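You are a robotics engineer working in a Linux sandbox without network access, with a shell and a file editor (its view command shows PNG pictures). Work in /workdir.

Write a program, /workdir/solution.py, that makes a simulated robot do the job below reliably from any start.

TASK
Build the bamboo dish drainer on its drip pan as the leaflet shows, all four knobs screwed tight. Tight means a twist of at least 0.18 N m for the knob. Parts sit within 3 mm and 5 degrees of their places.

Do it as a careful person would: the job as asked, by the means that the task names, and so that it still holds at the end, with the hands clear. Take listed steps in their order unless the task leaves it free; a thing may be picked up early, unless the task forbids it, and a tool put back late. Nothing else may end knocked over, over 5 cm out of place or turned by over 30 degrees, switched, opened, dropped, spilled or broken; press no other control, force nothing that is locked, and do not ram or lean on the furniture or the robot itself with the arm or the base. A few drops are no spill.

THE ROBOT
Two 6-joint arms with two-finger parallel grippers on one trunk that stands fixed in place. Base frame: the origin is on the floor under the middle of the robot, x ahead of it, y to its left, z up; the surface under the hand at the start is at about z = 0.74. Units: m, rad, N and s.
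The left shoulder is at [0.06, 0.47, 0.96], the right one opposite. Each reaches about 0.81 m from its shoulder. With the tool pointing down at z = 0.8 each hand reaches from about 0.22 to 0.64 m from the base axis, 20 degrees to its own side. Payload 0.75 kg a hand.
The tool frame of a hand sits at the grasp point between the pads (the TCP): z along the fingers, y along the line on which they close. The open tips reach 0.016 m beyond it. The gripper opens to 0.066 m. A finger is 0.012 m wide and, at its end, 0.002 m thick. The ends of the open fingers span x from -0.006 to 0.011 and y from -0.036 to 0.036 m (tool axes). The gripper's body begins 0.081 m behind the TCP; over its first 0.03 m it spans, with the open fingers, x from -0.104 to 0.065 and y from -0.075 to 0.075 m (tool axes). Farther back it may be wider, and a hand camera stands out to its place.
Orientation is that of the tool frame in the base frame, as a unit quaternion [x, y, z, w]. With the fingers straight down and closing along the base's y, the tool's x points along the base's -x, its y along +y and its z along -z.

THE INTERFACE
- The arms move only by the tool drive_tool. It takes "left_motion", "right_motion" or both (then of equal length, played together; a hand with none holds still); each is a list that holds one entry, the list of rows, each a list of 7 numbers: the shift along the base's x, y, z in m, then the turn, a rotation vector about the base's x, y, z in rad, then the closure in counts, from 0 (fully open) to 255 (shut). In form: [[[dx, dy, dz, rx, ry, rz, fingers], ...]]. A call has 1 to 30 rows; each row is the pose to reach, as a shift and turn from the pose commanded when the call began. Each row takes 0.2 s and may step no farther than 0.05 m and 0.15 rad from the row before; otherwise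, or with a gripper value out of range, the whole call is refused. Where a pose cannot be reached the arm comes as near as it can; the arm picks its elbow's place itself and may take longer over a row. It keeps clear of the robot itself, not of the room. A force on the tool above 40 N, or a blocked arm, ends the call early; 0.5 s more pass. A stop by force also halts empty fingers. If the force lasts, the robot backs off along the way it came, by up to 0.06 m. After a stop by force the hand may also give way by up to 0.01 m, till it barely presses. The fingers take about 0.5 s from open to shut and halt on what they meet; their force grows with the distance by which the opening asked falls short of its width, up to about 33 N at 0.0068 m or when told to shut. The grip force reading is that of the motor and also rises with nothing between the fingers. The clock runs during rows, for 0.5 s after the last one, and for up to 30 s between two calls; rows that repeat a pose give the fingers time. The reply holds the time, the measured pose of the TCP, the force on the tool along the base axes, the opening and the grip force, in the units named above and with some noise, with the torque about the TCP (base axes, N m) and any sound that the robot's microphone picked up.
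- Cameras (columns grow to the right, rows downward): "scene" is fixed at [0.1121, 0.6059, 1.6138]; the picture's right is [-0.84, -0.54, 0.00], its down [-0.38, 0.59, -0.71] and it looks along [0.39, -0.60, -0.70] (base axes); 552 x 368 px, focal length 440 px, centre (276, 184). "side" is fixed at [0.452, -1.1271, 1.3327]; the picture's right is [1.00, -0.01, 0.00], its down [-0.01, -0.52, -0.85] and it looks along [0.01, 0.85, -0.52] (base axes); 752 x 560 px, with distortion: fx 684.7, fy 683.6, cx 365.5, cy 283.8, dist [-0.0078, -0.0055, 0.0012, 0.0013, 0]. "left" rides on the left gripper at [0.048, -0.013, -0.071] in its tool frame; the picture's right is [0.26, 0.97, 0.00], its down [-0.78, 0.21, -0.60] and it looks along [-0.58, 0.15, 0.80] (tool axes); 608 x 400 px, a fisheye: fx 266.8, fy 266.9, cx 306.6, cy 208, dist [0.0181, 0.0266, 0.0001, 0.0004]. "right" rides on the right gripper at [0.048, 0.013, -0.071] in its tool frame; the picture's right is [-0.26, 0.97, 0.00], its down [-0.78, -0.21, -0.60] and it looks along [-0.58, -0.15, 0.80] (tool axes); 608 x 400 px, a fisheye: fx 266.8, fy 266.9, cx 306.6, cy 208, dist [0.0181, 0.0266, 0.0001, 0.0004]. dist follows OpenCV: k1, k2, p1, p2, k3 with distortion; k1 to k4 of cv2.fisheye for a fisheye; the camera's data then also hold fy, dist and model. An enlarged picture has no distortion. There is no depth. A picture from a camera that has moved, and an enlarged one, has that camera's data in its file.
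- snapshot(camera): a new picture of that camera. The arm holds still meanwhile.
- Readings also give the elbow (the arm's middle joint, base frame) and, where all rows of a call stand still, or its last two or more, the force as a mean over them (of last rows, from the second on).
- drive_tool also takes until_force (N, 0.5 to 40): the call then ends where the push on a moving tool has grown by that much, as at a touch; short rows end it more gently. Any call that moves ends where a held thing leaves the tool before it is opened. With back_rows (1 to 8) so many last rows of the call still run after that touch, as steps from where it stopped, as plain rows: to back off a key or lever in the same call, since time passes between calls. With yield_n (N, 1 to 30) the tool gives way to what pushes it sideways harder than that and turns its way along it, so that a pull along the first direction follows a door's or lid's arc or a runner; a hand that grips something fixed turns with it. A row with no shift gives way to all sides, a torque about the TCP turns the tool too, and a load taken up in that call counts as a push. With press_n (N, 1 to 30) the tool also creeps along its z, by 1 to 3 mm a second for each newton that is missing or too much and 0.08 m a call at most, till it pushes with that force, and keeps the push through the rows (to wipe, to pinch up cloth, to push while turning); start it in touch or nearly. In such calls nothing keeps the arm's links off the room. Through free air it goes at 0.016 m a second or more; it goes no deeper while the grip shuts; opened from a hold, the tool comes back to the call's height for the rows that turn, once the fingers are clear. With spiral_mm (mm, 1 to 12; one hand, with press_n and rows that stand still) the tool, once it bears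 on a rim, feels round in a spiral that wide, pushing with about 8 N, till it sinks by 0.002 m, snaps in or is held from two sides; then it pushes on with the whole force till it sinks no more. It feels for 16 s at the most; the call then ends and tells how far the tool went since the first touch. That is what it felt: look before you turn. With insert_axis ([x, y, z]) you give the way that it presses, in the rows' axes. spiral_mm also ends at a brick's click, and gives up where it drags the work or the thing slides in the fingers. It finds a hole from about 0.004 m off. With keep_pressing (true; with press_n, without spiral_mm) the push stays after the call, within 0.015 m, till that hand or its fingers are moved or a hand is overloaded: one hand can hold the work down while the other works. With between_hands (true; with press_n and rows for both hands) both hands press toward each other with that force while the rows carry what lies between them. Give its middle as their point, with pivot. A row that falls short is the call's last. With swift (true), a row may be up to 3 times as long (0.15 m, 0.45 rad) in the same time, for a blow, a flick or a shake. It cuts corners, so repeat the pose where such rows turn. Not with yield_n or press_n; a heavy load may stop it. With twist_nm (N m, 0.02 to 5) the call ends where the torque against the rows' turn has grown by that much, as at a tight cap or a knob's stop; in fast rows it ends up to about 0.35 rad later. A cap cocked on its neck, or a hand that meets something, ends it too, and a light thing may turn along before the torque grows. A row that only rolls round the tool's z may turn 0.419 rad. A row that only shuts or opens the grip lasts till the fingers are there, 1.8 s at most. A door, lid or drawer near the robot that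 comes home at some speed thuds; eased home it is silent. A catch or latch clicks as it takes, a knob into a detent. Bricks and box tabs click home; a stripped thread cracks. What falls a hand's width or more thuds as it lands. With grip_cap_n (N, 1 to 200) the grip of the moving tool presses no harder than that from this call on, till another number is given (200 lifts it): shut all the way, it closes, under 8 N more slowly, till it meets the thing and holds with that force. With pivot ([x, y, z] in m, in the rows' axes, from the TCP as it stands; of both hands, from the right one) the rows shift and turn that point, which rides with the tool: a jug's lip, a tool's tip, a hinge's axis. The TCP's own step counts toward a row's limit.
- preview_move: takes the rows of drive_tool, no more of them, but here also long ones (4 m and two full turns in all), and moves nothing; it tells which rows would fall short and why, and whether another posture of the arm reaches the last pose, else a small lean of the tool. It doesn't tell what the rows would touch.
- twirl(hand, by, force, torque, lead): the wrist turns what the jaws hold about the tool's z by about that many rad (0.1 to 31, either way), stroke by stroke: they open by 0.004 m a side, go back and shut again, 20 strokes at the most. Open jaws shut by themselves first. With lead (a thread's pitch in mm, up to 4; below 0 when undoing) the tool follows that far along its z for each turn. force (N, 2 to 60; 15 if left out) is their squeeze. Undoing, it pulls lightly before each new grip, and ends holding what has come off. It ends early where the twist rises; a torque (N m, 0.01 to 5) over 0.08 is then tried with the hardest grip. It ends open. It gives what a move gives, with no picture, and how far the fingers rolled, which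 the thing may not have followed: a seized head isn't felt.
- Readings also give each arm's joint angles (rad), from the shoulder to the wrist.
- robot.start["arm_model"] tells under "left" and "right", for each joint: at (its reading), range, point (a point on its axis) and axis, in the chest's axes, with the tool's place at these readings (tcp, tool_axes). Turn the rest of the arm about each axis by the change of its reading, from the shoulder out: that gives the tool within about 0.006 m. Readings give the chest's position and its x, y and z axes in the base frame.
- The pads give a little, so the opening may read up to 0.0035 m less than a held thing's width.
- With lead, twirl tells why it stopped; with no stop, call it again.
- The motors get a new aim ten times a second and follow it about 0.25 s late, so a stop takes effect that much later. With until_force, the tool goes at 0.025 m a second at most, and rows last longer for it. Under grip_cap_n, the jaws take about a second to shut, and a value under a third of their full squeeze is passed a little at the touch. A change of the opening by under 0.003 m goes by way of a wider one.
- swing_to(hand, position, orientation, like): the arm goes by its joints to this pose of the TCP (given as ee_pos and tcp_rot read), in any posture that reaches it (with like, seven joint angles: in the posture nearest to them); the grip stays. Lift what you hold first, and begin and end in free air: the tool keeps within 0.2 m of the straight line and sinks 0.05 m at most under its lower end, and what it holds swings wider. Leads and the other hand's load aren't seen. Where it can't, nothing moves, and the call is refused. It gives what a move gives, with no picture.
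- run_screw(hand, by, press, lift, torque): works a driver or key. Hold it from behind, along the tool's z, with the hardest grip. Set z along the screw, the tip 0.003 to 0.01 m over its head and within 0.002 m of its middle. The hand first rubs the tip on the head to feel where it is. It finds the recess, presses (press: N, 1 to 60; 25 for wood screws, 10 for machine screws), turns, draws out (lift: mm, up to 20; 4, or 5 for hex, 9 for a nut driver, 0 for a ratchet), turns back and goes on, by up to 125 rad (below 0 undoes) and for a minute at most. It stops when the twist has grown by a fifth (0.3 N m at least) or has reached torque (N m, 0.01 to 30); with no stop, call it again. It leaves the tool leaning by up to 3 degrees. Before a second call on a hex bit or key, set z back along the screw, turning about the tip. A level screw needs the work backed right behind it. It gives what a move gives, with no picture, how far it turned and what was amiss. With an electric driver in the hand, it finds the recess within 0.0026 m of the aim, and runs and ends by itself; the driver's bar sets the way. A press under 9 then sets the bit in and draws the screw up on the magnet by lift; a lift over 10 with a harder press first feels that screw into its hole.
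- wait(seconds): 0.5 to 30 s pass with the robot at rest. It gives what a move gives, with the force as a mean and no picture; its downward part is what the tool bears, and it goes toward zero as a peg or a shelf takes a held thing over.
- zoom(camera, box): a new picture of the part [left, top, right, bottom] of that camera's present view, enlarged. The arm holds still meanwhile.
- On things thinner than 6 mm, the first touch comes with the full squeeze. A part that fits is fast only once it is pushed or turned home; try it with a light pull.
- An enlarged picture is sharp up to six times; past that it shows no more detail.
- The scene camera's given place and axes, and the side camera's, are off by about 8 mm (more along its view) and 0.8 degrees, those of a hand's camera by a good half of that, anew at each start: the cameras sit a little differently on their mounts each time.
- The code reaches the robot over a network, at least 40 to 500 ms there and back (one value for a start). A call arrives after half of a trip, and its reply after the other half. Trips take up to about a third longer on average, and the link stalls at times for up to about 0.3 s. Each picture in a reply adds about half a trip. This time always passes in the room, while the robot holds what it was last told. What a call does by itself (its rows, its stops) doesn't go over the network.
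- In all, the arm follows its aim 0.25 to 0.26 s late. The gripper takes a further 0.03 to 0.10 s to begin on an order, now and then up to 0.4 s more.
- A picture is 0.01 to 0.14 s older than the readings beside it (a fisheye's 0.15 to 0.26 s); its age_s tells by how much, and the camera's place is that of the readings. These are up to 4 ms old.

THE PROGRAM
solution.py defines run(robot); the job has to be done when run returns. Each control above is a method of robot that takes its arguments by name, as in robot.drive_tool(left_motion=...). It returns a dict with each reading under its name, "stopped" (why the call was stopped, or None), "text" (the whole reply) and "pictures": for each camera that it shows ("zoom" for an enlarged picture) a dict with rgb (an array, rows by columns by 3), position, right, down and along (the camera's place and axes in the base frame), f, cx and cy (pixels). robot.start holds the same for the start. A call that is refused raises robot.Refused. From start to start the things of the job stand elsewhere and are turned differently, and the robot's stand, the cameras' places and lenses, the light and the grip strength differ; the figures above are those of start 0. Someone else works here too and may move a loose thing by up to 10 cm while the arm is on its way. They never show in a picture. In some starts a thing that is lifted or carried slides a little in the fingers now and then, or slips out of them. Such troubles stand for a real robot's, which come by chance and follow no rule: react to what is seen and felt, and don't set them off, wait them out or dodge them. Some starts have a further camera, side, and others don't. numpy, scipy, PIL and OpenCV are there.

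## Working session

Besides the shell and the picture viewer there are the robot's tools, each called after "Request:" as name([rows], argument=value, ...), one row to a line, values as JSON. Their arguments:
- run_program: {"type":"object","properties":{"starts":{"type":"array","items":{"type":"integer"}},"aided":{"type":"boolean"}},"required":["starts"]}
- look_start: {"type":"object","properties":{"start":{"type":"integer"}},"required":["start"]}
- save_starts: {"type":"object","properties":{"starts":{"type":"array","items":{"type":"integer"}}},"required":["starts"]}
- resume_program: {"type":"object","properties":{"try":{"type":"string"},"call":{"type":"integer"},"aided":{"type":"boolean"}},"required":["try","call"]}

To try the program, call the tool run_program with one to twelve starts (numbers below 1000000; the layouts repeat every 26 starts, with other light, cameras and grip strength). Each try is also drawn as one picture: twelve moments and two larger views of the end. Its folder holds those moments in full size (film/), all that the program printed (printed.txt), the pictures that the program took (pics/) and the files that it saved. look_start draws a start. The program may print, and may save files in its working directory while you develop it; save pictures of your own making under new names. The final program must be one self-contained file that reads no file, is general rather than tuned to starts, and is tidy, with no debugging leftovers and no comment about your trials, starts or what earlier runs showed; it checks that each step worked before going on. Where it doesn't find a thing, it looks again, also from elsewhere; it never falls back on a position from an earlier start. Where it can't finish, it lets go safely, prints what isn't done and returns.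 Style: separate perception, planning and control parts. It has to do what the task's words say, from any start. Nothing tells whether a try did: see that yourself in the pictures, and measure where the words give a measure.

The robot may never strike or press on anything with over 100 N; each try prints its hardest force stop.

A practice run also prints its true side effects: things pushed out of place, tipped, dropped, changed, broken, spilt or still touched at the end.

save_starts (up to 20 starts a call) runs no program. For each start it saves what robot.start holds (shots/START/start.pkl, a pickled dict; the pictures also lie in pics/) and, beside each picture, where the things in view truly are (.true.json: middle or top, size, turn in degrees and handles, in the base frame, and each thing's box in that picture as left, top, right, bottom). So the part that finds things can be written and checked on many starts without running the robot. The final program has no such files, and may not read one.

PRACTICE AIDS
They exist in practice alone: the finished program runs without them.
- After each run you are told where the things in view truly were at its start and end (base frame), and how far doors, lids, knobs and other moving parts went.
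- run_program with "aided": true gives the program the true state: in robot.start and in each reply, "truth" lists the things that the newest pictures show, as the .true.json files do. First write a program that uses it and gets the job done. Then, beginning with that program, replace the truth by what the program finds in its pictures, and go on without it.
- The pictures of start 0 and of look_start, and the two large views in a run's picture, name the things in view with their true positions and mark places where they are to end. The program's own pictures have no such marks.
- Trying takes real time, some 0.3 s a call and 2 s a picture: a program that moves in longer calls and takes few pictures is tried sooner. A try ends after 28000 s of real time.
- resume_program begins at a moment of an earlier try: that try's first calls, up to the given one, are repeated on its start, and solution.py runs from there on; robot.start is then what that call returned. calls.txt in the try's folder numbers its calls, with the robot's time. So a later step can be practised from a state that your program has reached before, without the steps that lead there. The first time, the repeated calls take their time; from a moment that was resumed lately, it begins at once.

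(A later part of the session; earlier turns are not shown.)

View /workdir/pics/m1.png

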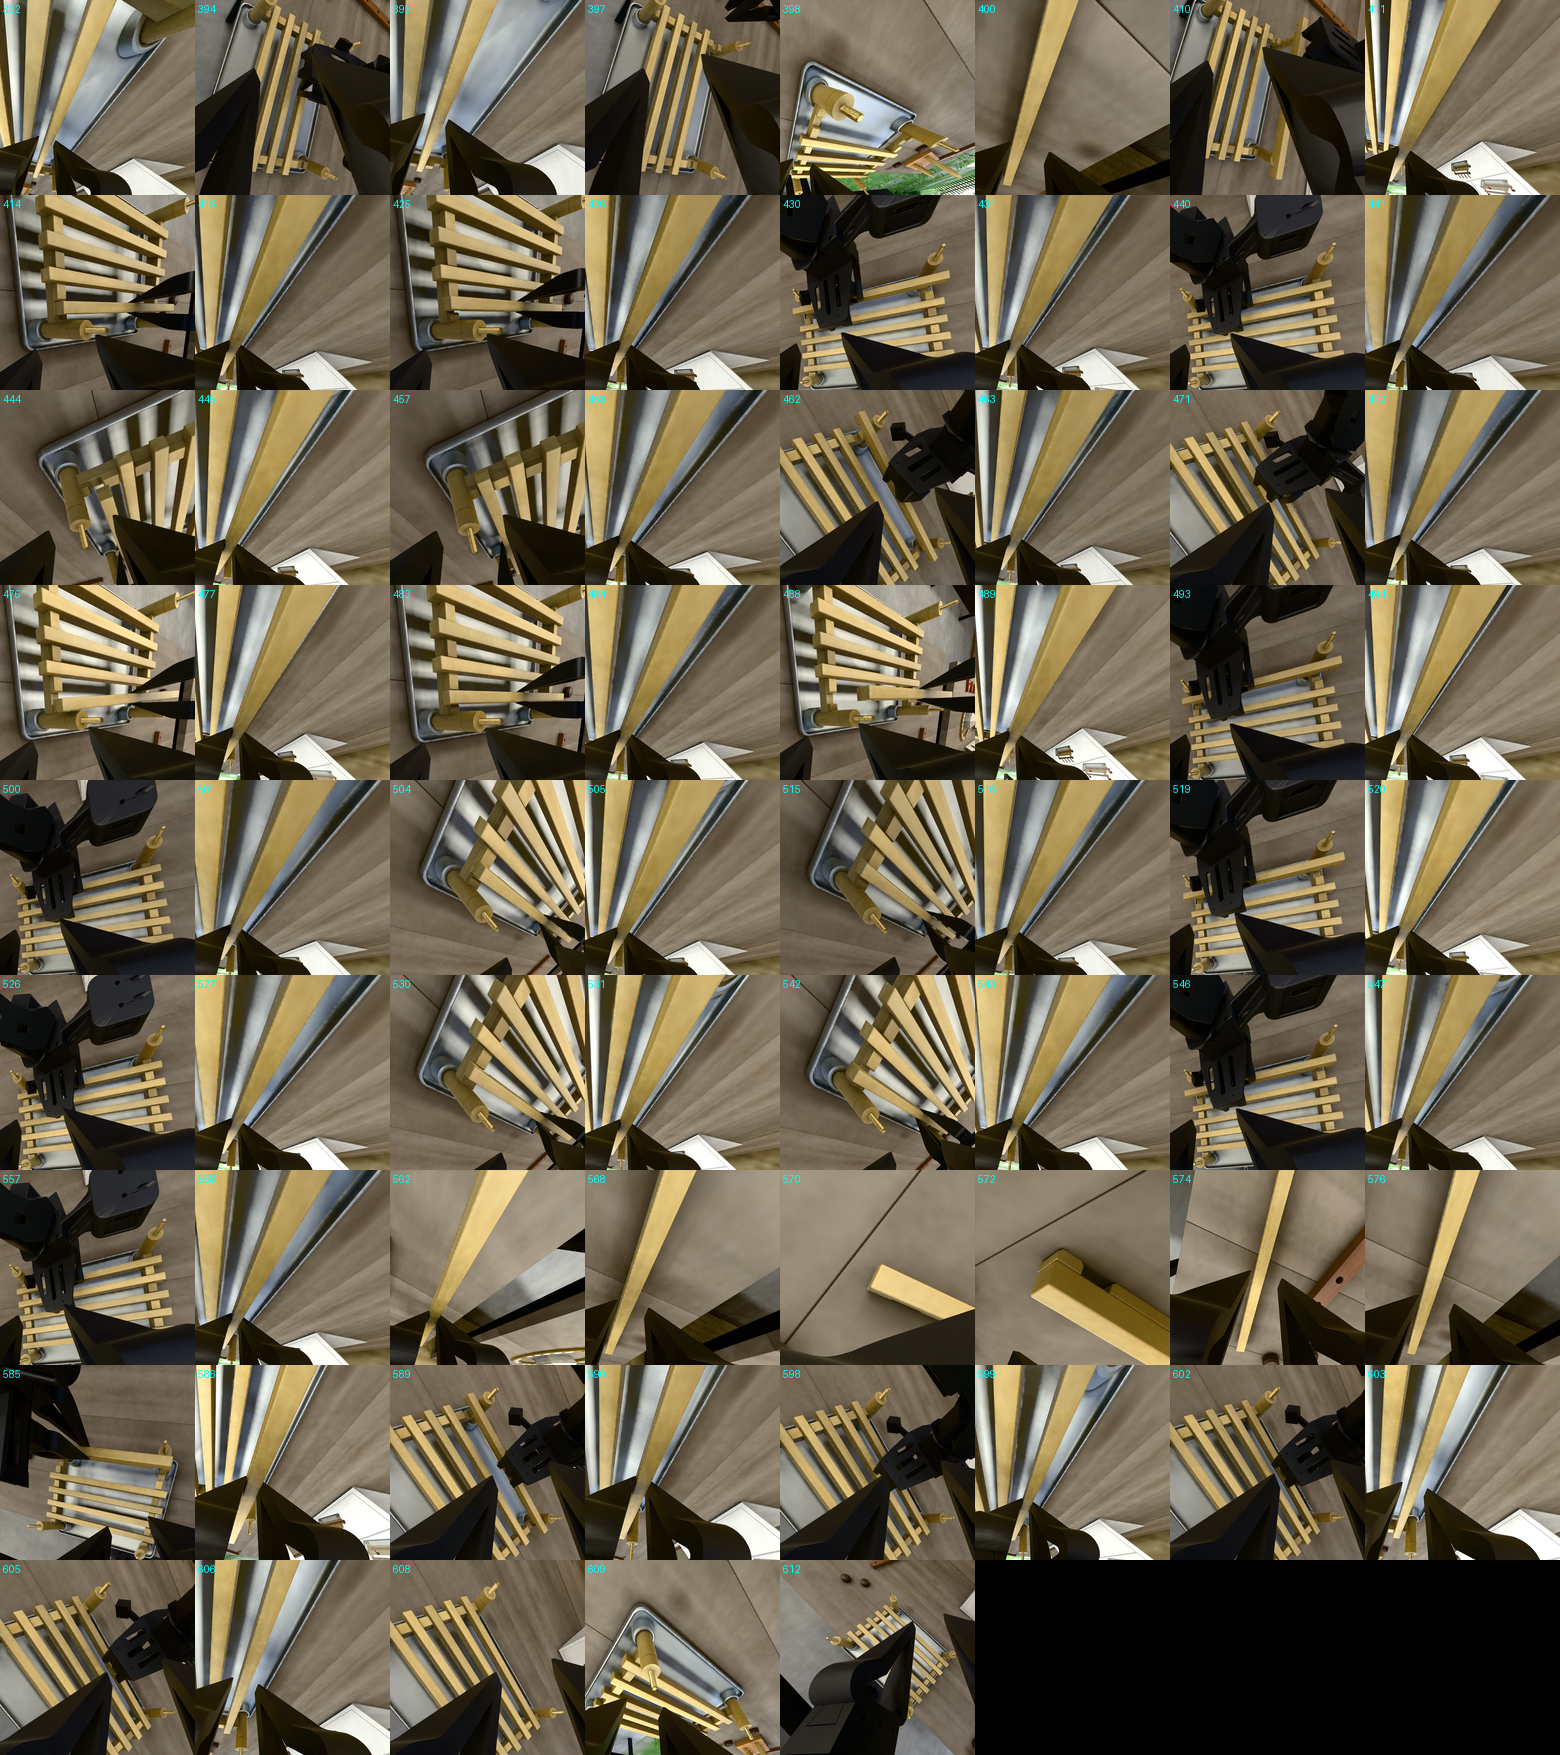

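```bash
cd /workdir && sed -n 1,520p src/d_perception.py
```

```text
# ======================================================================================
# Perception: colours
# ======================================================================================

# Colours are (lightness, red - green, green - blue) in a picture scaled so that the table
# has TABLE_RGB. Each material has a few shades, each followed by its spread.
TABLE_RGB = np.array([130.0, 112.0, 94.0])
PALETTE = {
    "table": [(135, 19, 18, 22, 4, 4), (100, 17, 17, 18, 4, 4), (62, 12, 13, 16, 3.5, 4), (66, 17, 23, 20, 3.5, 4)],
    "bamboo": [(195, 35, 62, 35, 8, 9), (135, 31, 58, 30, 6, 9), (82, 24, 49, 18, 5, 6.5), (50, 20, 37, 9, 4, 4.5),
               (180, 10, 52, 30, 12, 9)],
    "rail": [(120, 44, 28, 24, 7, 7), (88, 46, 36, 20, 7, 8), (48, 30, 28, 14, 5, 6), (24, 26, 12, 6, 4, 4)],
    "knob": [(80, 23, 14, 14, 3.5, 4.5), (50, 24, 17, 14, 3.5, 5), (27, 18, 14, 10, 3.5, 5), (13, 13, 7, 4, 3, 3)],
    "block": [(148, 53, 49, 25, 6, 7), (80, 40, 48, 20, 5, 7)],
    "steel": [(170, 0, -3, 40, 6, 8), (95, 0, 2, 28, 5, 6), (140, -10, -25, 35, 8, 12)],
    "hole": [(24, 18, 11, 14, 5, 5), (55, 27, 18, 14, 5, 6)],
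    "robot": [(12, 1, 2, 12, 3, 5), (22, 6, 9, 10, 3, 4)],
}
MATERIALS = list(PALETTE)
SHADES = np.array([shade for shades in PALETTE.values() for shade in shades], np.float32)
FIRST_SHADES = np.cumsum([0] + [len(shades) for shades in PALETTE.values()])[:-1]
TYPICAL = np.array([(110, 18, 18), (140, 32, 56), (100, 44, 30), (50, 24, 17), (140, 53, 49), (190, 1, 1),
                    (35, 20, 14), (15, 1, 3)], np.float32)
CONTRAST_SCALE = np.array([40, 7, 8], np.float32)
# A knob mirrors the bamboo and shades the rail under it, so little but lightness tells knob from rail.
FAINT_CONTRAST = np.array([-35, -3, 0], np.float32)
FEATURES = np.array([[0.5, 0.5, 0], [1, -1, 0], [0, 1, -1]])
ROBOT = MATERIALS.index("robot")


def likeness(colours):
    """For a list of colours, how well each material fits, from 0 to 1."""
    weights = SHADES[:, 3:] ** -2
    misfit = (colours ** 2 @ weights.T - 2 * colours @ (SHADES[:, :3] * weights).T
              + (SHADES[:, :3] ** 2 * weights).sum(1))
    return (1 + np.minimum.reduceat(misfit, FIRST_SHADES, axis=1) / 6) ** -4


def sample(image, pixels):
    """Bilinear samples of an image at a two-dimensional array of pixels."""
    return cv2.remap(image, pixels.astype(np.float32), None, cv2.INTER_LINEAR, borderMode=cv2.BORDER_REPLICATE)


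def table_colour(views):
    """The commonest bright colour where these views meet the table's plane."""
    colours = []
    for view in views:
        pixels = np.mgrid[6:view.size[0]:16, 6:view.size[1]:16].reshape(2, -1).T
        camera = view.pose()
        rays = view.rays(pixels, camera)
        points = camera[:3, 3] + rays * (TABLE - camera[2, 3]) / np.minimum(rays[:, 2:], -1e-6)
        pixels = pixels[(abs(points[:, 0] - 0.56) < 0.22) & (abs(points[:, 1]) < 0.6)]
        colours.append(view.rgb[pixels[:, 1], pixels[:, 0]])
    colours = np.vstack(colours)
    keys = np.log(colours + 4) @ FEATURES.T / (0.3, 0.025, 0.03)
    bright = keys[:, 0] > np.percentile(keys[:, 0], 90) - 3.5
    colours, keys = colours[bright], keys[bright]
    seeds = keys[::len(keys) // 200 + 1]
    apart = length(keys - seeds[:, None])
    return np.median(colours[apart[np.exp(-apart ** 2 / 2).sum(1).argmax()] < 2], axis=0)


# ======================================================================================
# Perception: outlines in one picture
# ======================================================================================

class View:
    """An enlarged, hence undistorted, picture from a hand's camera."""

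    PLAY = np.r_[[0.0003] * 3, [0.001] * 3]

    def __init__(self, picture, linkage, other):
        self.linkage, self.gap = linkage, linkage.gap
        self.other, self.other_posture = other, (other.joints.copy(), other.gap)
        left, _, right = np.linalg.svd(np.array([picture["right"], picture["down"], picture["along"]]).T)
        camera = pose(left @ right, picture["position"])
        self.joints = linkage.read_joints(camera @ inverse(CAMERA_MOUNTS[linkage.name]))
        self.focal, self.centre = picture["f"], np.array([picture["cx"], picture["cy"]]) - 0.5
        self.rgb = cv2.GaussianBlur(np.asarray(picture["rgb"], np.float32), (0, 0), 0.7)
        self.size = np.array(self.rgb.shape[1::-1])
        self.colours = None
        self.play = np.zeros(6)

    def balance(self, table_rgb):
        self.colours = cv2.transform(self.rgb, FEATURES * (TABLE_RGB / table_rgb))
        self.rgb = None

    def pose(self):
        return self.linkage.pose(self.joints) @ small_pose(self.play) @ self.linkage.mount()

    def project(self, points, camera):
        """Pixels and depths of points in the base frame."""
        local = transform(inverse(camera), points)
        return self.focal * local[..., :2] / np.maximum(local[..., 2:], 1e-3) + self.centre, local[..., 2]

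    def rays(self, pixels, camera):
        return np.c_[(pixels - self.centre) / self.focal, np.ones(len(pixels))] @ camera[:3, :3].T

    def contains(self, pixels, margin=4):
        return ((pixels > margin) & (pixels < self.size - 1 - margin)).all(-1)

    def robot_solids(self):
        return self.linkage.solids(self.joints, self.gap, True) + self.other.solids(*self.other_posture)


def cast(solids, eye, rays):
    """The depth and the material at which each ray first meets one of the (solid, pose) pairs."""
    depth, material = np.full(len(rays), np.inf), np.zeros(len(rays), int)
    directions = unit(rays)
    for solid, frame in solids:
        towards = transform(frame, solid.middle) - eye
        spare = towards @ towards - solid.radius ** 2
        near = np.flatnonzero(directions @ towards > np.sqrt(spare)) if spare > 0 else np.arange(len(rays))
        if not len(near):
            continue
        normals = solid.planes[:, :3] @ frame[:3, :3].T
        rate = normals @ rays[near].T + 1e-12
        reach = -(normals @ (eye - frame[:3, 3]) + solid.planes[:, 3])[:, None] / rate
        enter = np.where(rate < 0, reach, -np.inf).max(0)
        hit = (enter > 0) & (enter < np.where(rate > 0, reach, np.inf).min(0)) & (enter < depth[near])
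        depth[near[hit]], material[near[hit]] = enter[hit], MATERIALS.index(solid.material)
    return depth, material


def silhouette(solid, eye, spacing):
    """Points on a solid's outline, spacing radians apart as seen from the eye, with outward normals."""
    sides = solid.edge_planes[..., :3] @ eye + solid.edge_planes[..., 3]
    edges = solid.edges[sides[:, 0] * sides[:, 1] < 0]
    first, second = unit(edges[:, 0] - eye), unit(edges[:, 1] - eye)
    spans = length(first - second) / spacing
    ends = np.cumsum(spans)
    marks = np.arange(0.5, spans.sum())
    edge = np.searchsorted(ends, marks)
    share = ((ends[edge] - marks) / spans[edge])[:, None]
    weights = np.stack([share, 1 - share], 1) / length(edges[edge] - eye)[..., None]
    normals = unit(np.cross(first[edge], second[edge]))
    return (edges[edge] * weights).sum(1) / weights.sum(1), -normals * np.sign(normals @ (solid.middle - eye))[:, None]


class Outline:
    """Points where the outlines of parts should show in a view, and the edges found near them."""

    def __init__(self, view, parts, scenery):
        self.view, self.parts = view, parts
        camera = view.pose()
        eye = camera[:3, 3]
        rows = [np.zeros((0, 8))]
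        for index, part in enumerate(parts):
            frame = part.pose()
            pixels, depth = view.project(transform(frame, part.kind.bounds), camera)
            if (depth < 0.02).all() or (pixels.max(0) < 0).any() or (pixels.min(0) > view.size).any():
                continue
            for solid in part.kind.solids:
                spacing = (2.5 if solid.radius < 0.02 else 5.0) / view.focal
                points, normals = silhouette(solid, transform(inverse(frame), eye), spacing)
                tags = np.full((len(points), 2), (index, MATERIALS.index(solid.material)))
                rows.append(np.hstack([points, normals, tags]))
        self.rows = np.vstack(rows)
        self.locate()
        rays = view.rays(self.pixels, camera) * self.depth[:, None]
        grazing = (unit(rays)[:, 2] > -0.3) & (length(rays) > 0.17)
        self.keep((self.depth > 0.02) & view.contains(self.pixels) & ~grazing)
        probes = np.vstack([self.pixels - 1.5 * self.normals, self.pixels + 2.5 * self.normals])
        depths, materials = cast(scenery + view.robot_solids(), eye, view.rays(probes, camera))
        (inner_depth, outer_depth), (inner, outer) = depths.reshape(2, -1), materials.reshape(2, -1)
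        self.rows = np.c_[self.rows, outer]
        self.keep((inner == self.inside) & (abs(inner_depth - self.depth) < 0.012)
                  & (outer != inner) & (outer != ROBOT) & (outer_depth > self.depth - 0.006))
        self.edges = self.strength = self.hidden = self.matched = None

    def keep(self, chosen):
        self.rows = self.rows[chosen]
        self.locate()

    def locate(self):
        """Projects the points by the present estimate; levers tell how a twist moves them across the outline."""
        camera = self.view.pose()
        self.owner, self.inside = self.rows[:, 6].astype(int), self.rows[:, 7].astype(int)
        frames = np.array([part.pose() for part in self.parts]).reshape(-1, 4, 4)[self.owner]
        points = (frames[:, :3, :3] @ self.rows[:, :3, None])[..., 0] + frames[:, :3, 3]
        self.normals = unit((frames[:, :3, :3] @ self.rows[:, 3:6, None])[..., 0] @ camera[:3, :2])
        self.pixels, self.depth = self.view.project(points, camera)
        slope = ((self.pixels - self.view.centre) * self.normals).sum(1)
        gradient = np.c_[self.normals * self.view.focal, -slope] @ camera[:3, :3].T / self.depth[:, None]
        self.levers = np.c_[gradient, np.cross(points, gradient)]
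        self.groups = [(self.parts[index], np.flatnonzero(self.owner == index)) for index in np.unique(self.owner)]

    def faint(self):
        return (self.inside == MATERIALS.index("knob")) & (self.rows[:, 8] == MATERIALS.index("rail"))

    def search(self, reach):
        """Finds, up to reach pixels across the outline, the three best edges of the right colours."""
        steps = np.arange(-int(reach.max()) - 4, int(reach.max()) + 5.0)
        lines = self.pixels[:, None] + steps[:, None] * self.normals[:, None]
        along = self.normals[:, None, ::-1] * (1.5, -1.5)
        colours = sum(sample(self.view.colours, lines + k * along) for k in (-1, 0, 1)) / 3
        outside = self.rows[:, 8].astype(int)
        contrast = np.where(self.faint()[:, None], FAINT_CONTRAST, TYPICAL[self.inside] - TYPICAL[outside])
        key = contrast / CONTRAST_SCALE ** 2
        signal = (colours @ (key / (key * contrast).sum(1)[:, None])[..., None])[..., 0]
        slope = signal[:, :-2] - signal[:, 2:]
        before, here, after = slope[:, 2:-4], slope[:, 3:-3], slope[:, 4:-2]
        drop = (signal[:, 1:-7] + signal[:, 2:-6] - signal[:, 6:-2] - signal[:, 7:-1]) / 2
        row, column = np.nonzero((here >= before) & (here > after) & (drop > 0.22) & (here > 0.1)
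                                 & (abs(steps[4:-4]) <= reach[:, None]) & self.view.contains(lines[:, 4:-4], 2))
        rivals = np.tile(np.isin(MATERIALS, ("table", "steel", "robot", "bamboo")), (len(row), 1))
        count = np.arange(len(row))
        rivals[count, outside[row]], rivals[count, self.inside[row]] = True, False
        shares = []
        for first in (1, 6):
            fits = likeness((colours[row, column + first] + colours[row, column + first + 1]) / 2)
            own = fits[count, self.inside[row]]
            shares.append(own / (own + (fits * rivals).max(1) + 1e-4))
        strength = np.zeros(here.shape)
        strength[row, column] = (np.minimum(drop[row, column] / 0.7, 1) * (fits.argmax(1) != ROBOT)
                                 * np.maximum(shares[0] * (1 - shares[1]), 0.6 * self.faint()[row]))
        offsets = steps[4:-4] + 0.5 * (before - after) / np.minimum(before - 2 * here + after, -1e-6)
        best = np.argsort(-strength / (1 + (steps[4:-4] / reach[:, None]) ** 2), axis=1)[:, :3]
        self.strength = np.take_along_axis(strength * (strength > 0.2), best, 1)
        self.edges = self.pixels[:, None] + np.take_along_axis(offsets, best, 1)[..., None] * self.normals[:, None]
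        beside = colours[:, len(steps) // 2 + np.array([-2, 3])].reshape(-1, 3)
        self.hidden = (likeness(beside).argmax(1) == ROBOT).reshape(-1, 2).any(1)

    def noise(self):
        """The pixels by which an edge may miss a rightly placed outline."""
        return np.hypot(0.5, 0.00025 * self.view.focal / self.depth)

    def residuals(self, scale):
        """For each point, the way to its likeliest edge in pixels, and a weight that discounts strays."""
        offsets = ((self.edges - self.pixels[:, None]) * self.normals[:, None]).sum(2)
        weights = self.strength / (1 + (offsets / scale[:, None]) ** 2) ** 2
        chosen = np.arange(len(offsets)), weights.argmax(1)
        self.matched = (self.strength[chosen] > 0) & (abs(offsets[chosen]) < 3 * self.noise())
        return offsets[chosen], weights[chosen]

    def telling(self):
        """How much each point counts as evidence; a faint edge is easily missed."""
        return np.where(self.faint() & ~self.matched, 0.25, 1.0) * ~self.hidden


@dataclass
class Evidence:
    """How many outline points of a part should have shown, the share that did, and that share at its ends."""
    points: int = 0
    share: float = 0.0
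    ends: float = 1.0

    @property
    def confirms(self):
        return self.points >= 12 and self.share >= 0.5

    @property
    def refutes(self):
        return self.points >= 12 and self.share < 0.3

    @property
    def merit(self):
        return self.share - 0.3 * (1 - self.ends)


def weigh_evidence(part, outlines):
    """The few points that alone fix a direction, such as a slat's ends, count for more."""
    rows = [np.c_[outline.levers[:, :3], outline.matched, outline.telling()][group]
            for outline in outlines for owner, group in outline.groups if owner is part]
    rows = np.vstack(rows + [np.zeros((0, 5))])
    ways, matched, telling = unit(rows[:, :3]), rows[:, 3], rows[:, 4]
    if not telling.any():
        return Evidence()
    weights = (ways @ np.linalg.inv(ways.T @ ways / len(ways) + 0.1 * np.eye(3)) * ways).sum(1)
    lengthwise = telling * (ways @ part.pose()[:3, (part.kind.high - part.kind.low).argmax()]) ** 2
    return Evidence(int(telling.sum()), np.average(matched, weights=weights * telling),
                    (matched @ lengthwise + 0.5) / (lengthwise.sum() + 0.5))


def pooled(items):
    points, shares, ends = np.reshape([astuple(item) for item in items], (-1, 3)).T
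    return Evidence(int(points.sum()), *np.array([shares, ends]) @ points / max(points.sum(), 1))


# ======================================================================================
# Perception: the estimate of the whole scene
# ======================================================================================

class Part:
    """A thing of the kit. It rides on its parent: the pan, the block, a hand, or None for the table."""

    def __init__(self, kind, parent=None, local=None):
        self.kind, self.parent, self.local = kind, parent, local
        self.slots = self.seat = self.last_pose = None
        self.tight, self.mishaps = False, 0

    def __str__(self):
        return self.kind.name

    def root(self):
        return self.parent.root() if isinstance(self.parent, Part) else self

    @property
    def located(self):
        return self.local is not None and self.root().local is not None

    def pose(self):
        return self.local if self.parent is None else self.parent.pose() @ self.local

    def middle(self):
        return transform(self.pose(), self.kind.middle)

    def ideal(self):
        return self.seat.nearest(self.local)

    def twists(self, size):
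        result = np.zeros((6, size)) if self.parent is None else self.parent.twists(size)
        result[:, self.slots] = adjoint(self.pose())
        return result


def lying(shift_spread, turn_spread):
    """The spread of a part that lies flat on something level."""
    return np.array([shift_spread, shift_spread, 0.0001, 0.0007, 0.0007, turn_spread])


class Scene:
    """A Kalman filter over the arms' errors and the parts' poses, fed with outlines."""

    def __init__(self, linkages):
        self.linkages = linkages
        self.parts = [Part(kind) for kind in LOOSE_KINDS]
        self.pan, self.block = self.parts[:2]
        self.parts += [Part(kind, self.block, local) for kind, local in PEGS_IN_BLOCK]
        size = 0
        for thing in self.linkages + self.parts:
            count = 6 if isinstance(thing, Part) else 18
            thing.slots, size = np.arange(size, size + count), size + count
        self.covariance = np.zeros((size, size))
        self.start_afresh()
        self.fixtures, self.table = [], None

    def other(self, linkage):
        return self.linkages[linkage is self.linkages[0]]

    def start_afresh(self):
        """Keeps the estimate, but forgets how well it is known."""
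        self.covariance[:] = 0
        for linkage in self.linkages:
            self.covariance[linkage.slots, linkage.slots] = Linkage.SPREAD ** 2
        for part in self.parts:
            if part.parent is self.block:
                self.covariance[part.slots, part.slots] = np.array([3e-4, 3e-4, 2e-4, 0.01, 0.01, 0]) ** 2
            elif part.located:
                self.loosen(part, lying(0.02, 0.1))

    def located(self):
        return [part for part in self.parts if part.located]

    def missing(self):
        return [part for part in self.parts if part.local is None]

    def lying(self):
        return [part for part in self.located() if part.parent is None]

    def group(self, bearer):
        """A part and what rides on it."""
        return [part for part in self.parts if bearer in (part, part.parent)]

    def is_built_on(self, part):
        """Whether parts of a later step stand on this kind of part or hold it down."""
        return any(each.seat and (each.seat.bearer is part.kind or each.kind is KNOB and part.kind in RAILS)
                   for each in self.parts)

    def solids(self, without=()):
        frames = {part: part.pose() for part in self.located() if part not in without}
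        return [(solid, frame) for part, frame in frames.items() for solid in part.kind.solids]

    def save(self):
        return (self.covariance.copy(), [linkage.errors.copy() for linkage in self.linkages],
                [(part.parent, part.local, part.seat) for part in self.parts])

    def restore(self, saved):
        self.covariance = saved[0].copy()
        for linkage, errors in zip(self.linkages, saved[1]):
            linkage.errors = errors.copy()
        for part, state in zip(self.parts, saved[2]):
            part.parent, part.local, part.seat = state

    def put(self, part, parent, frame, spread, about=None, seat=None):
        """Takes a part to be at this pose in the base frame, give or take the spread."""
        part.parent, part.seat = parent, seat
        part.local = frame if parent is None else inverse(parent.pose()) @ frame
        self.covariance[part.slots, :] = self.covariance[:, part.slots] = 0
        self.loosen(part, spread, about)

    def loosen(self, part, spread, about=None):
        """Allows that a part has moved by the spread: a twist in the frame about, or in base axes."""
        about = shift(part.middle()) if about is None else about
        carry = adjoint(inverse(part.pose()) @ about) * spread
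        self.covariance[np.ix_(part.slots, part.slots)] += carry @ carry.T

    def draw_back(self, part, ideal, kept):
        """Draws a part's estimate toward a pose from which it can't stray far, keeping a share of each deviation."""
        part.local = ideal @ small_pose(kept * difference(inverse(ideal) @ part.local, np.eye(4)))
        self.covariance[part.slots, :] *= kept[:, None]
        self.covariance[:, part.slots] *= kept

    def sway(self, angle):
        """Allows that the frames have leant in their sockets, and the rest of the rack with them."""
        self.draw_back(self.pan, levelled(self.pan.pose()), np.array([1, 1, 0.8, 0.8, 0.8, 1]))
        together = np.zeros(len(self.covariance))
        for part in self.parts:
            if part.seat:
                self.draw_back(part, part.ideal(), np.where((0, 0, part.kind is KNOB, 0, 0, 0), 1, 0.7))
                twist = np.r_[0, 0, 0, Y] if part.kind is FRAME else np.r_[min(part.local[2, 3], 0.1) * X, 0, 0, 0]
                together[part.slots] = adjoint(inverse(part.local)) @ twist * angle
                self.loosen(part, np.r_[[0.02] * 3, 0.15, 0.3, 0.15] * angle, self.pan.pose() @ shift(part.local[:3, 3]))
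        self.covariance += np.outer(together, together)

    def lose(self, part):
        """Notes that a part, with what rides on it, is now somewhere near its last pose."""
        part.last_pose = part.pose()
        part.parent = part.local = part.seat = None
        part.tight = False

    def unknown_ground(self):
        """Solids that cover where a lost pan or block, and what rides on it, may now be."""
        result = []
        for bearer in (self.pan, self.block):
            if bearer.local is None and bearer.last_pose is not None:
                tops = [transform(part.local, part.kind.bounds)[:, 2].max() for part in self.group(bearer)[1:]]
                radius, top = length(bearer.kind.high) / MM + 100, max(tops + [bearer.kind.high[2]]) / MM
                result.append((Solid(lathe([(radius, 0), (radius, top)]), "table"), bearer.last_pose))
        return result

    def doubt(self, part, points, other=None):
        """The greatest standard deviation of a part's points, relative to another thing or the table."""
        size = len(self.covariance)
        twists = part.twists(size) - (0 if other is None else other.twists(size))
        moves = [adjoint(shift(-point))[:3] @ twists for point in transform(part.pose(), points)]
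        return max(np.sqrt(np.linalg.eigvalsh(move @ self.covariance @ move.T)[-1]) for move in moves)

    def relative_twists(self, outline, play_slots, size):
        """How each part of an outline moves against the camera with each unknown."""
        view = outline.view
        camera = view.linkage.twists(size, view.joints)
        camera[:, play_slots] = adjoint(view.linkage.pose(view.joints))
        camera[:, view.linkage.slots[12:]] = adjoint(view.pose())
        return [part.twists(size) - camera for part, _ in outline.groups]

    def correct(self, step, views, play_slots):
        for linkage in self.linkages:
            linkage.errors = linkage.errors + step[linkage.slots]
        for part in self.located():
            part.local = part.local @ small_pose(step[part.slots])
        for view, slots in zip(views, play_slots):
            view.play = view.play + step[slots]

    def fit(self, views, parts, reaches=(40, 8), offset=None):
        """Fits the estimate to the edges in the views and returns each part's evidence.

        Each round looks for edges as far off as the estimate is in doubt, within its reach in
        pixels. The offset is how far the estimate already lies from the prior's mean.
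        """
        known = len(self.covariance)
        size = known + 6 * len(views)
        play_slots = np.arange(known, size).reshape(-1, 6)
        prior = np.diag(np.r_[np.zeros(known), np.tile(View.PLAY ** 2, len(views))])
        prior[:known, :known] = self.covariance
        total = np.r_[np.zeros(known) if offset is None else offset, np.zeros(size - known)]
        for view in views:
            view.play = np.zeros(6)
        for limit in reaches:
            scenery = self.solids()
            batches = []
            for view, slots in zip(views, play_slots):
                outline = Outline(view, parts, scenery)
                if not outline.groups:
                    continue
                twists = self.relative_twists(outline, slots, size)
                reach = np.zeros(len(outline.rows))
                for (_, group), twist in zip(outline.groups, twists):
                    levers = outline.levers[group]
                    reach[group] = 3 * np.sqrt(abs((levers @ (twist @ prior @ twist.T) * levers).sum(1)))
                reach = np.minimum(reach + 4 * outline.noise() + 1, limit)
                outline.search(reach)
                batches.append((outline, twists, reach))
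            for narrowing in (1.0, 0.6, 0.35, 0.2, 0.1, 0.05) if limit > 8 else (0.5, 0.25, 0.1):
                information, pull = np.zeros((size, size)), np.zeros(size)
                for outline, twists, reach in batches:
                    noise = outline.noise()
                    offsets, weights = outline.residuals(np.maximum(narrowing * reach, 2 * noise))
                    blocks = []
                    for (_, group), twist in zip(outline.groups, twists):
                        levers = outline.levers[group]
                        weighted = levers.T * weights[group] / noise[group] ** 2 / (1 + len(group) / 40)
                        blocks.append(weighted @ levers @ twist)
                        pull += twist.T @ (weighted @ offsets[group])
                    information += np.vstack(twists).T @ np.vstack(blocks)
                system = np.eye(size) + prior @ information
                step = np.linalg.solve(system, prior @ pull - total)
                total += step
                self.correct(step, views, play_slots)
                for outline, _, _ in batches:
                    outline.locate()
        posterior = np.linalg.solve(system, prior)[:known, :known]
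        self.covariance = (posterior + posterior.T) / 2
        outlines = [outline for outline, _, _ in batches]
        for outline in outlines:
            outline.residuals(2 * outline.noise())
        TRACE("fit", outlines)
        return {part: weigh_evidence(part, outlines) for part in parts}

    def observe(self, views, parts=None, **options):
        """Like fit, but a part that the views don't bear out has no say in the estimate."""
        parts = self.located() if parts is None else parts
        saved = self.save()
        evidence = self.fit(views, parts, **options)
        sound = [part for part in parts if evidence[part].share >= 0.4 or not evidence[part].points]
        if len(sound) < len(parts):
            self.restore(saved)
            evidence.update(self.fit(views, sound, **options))
        return evidence
```

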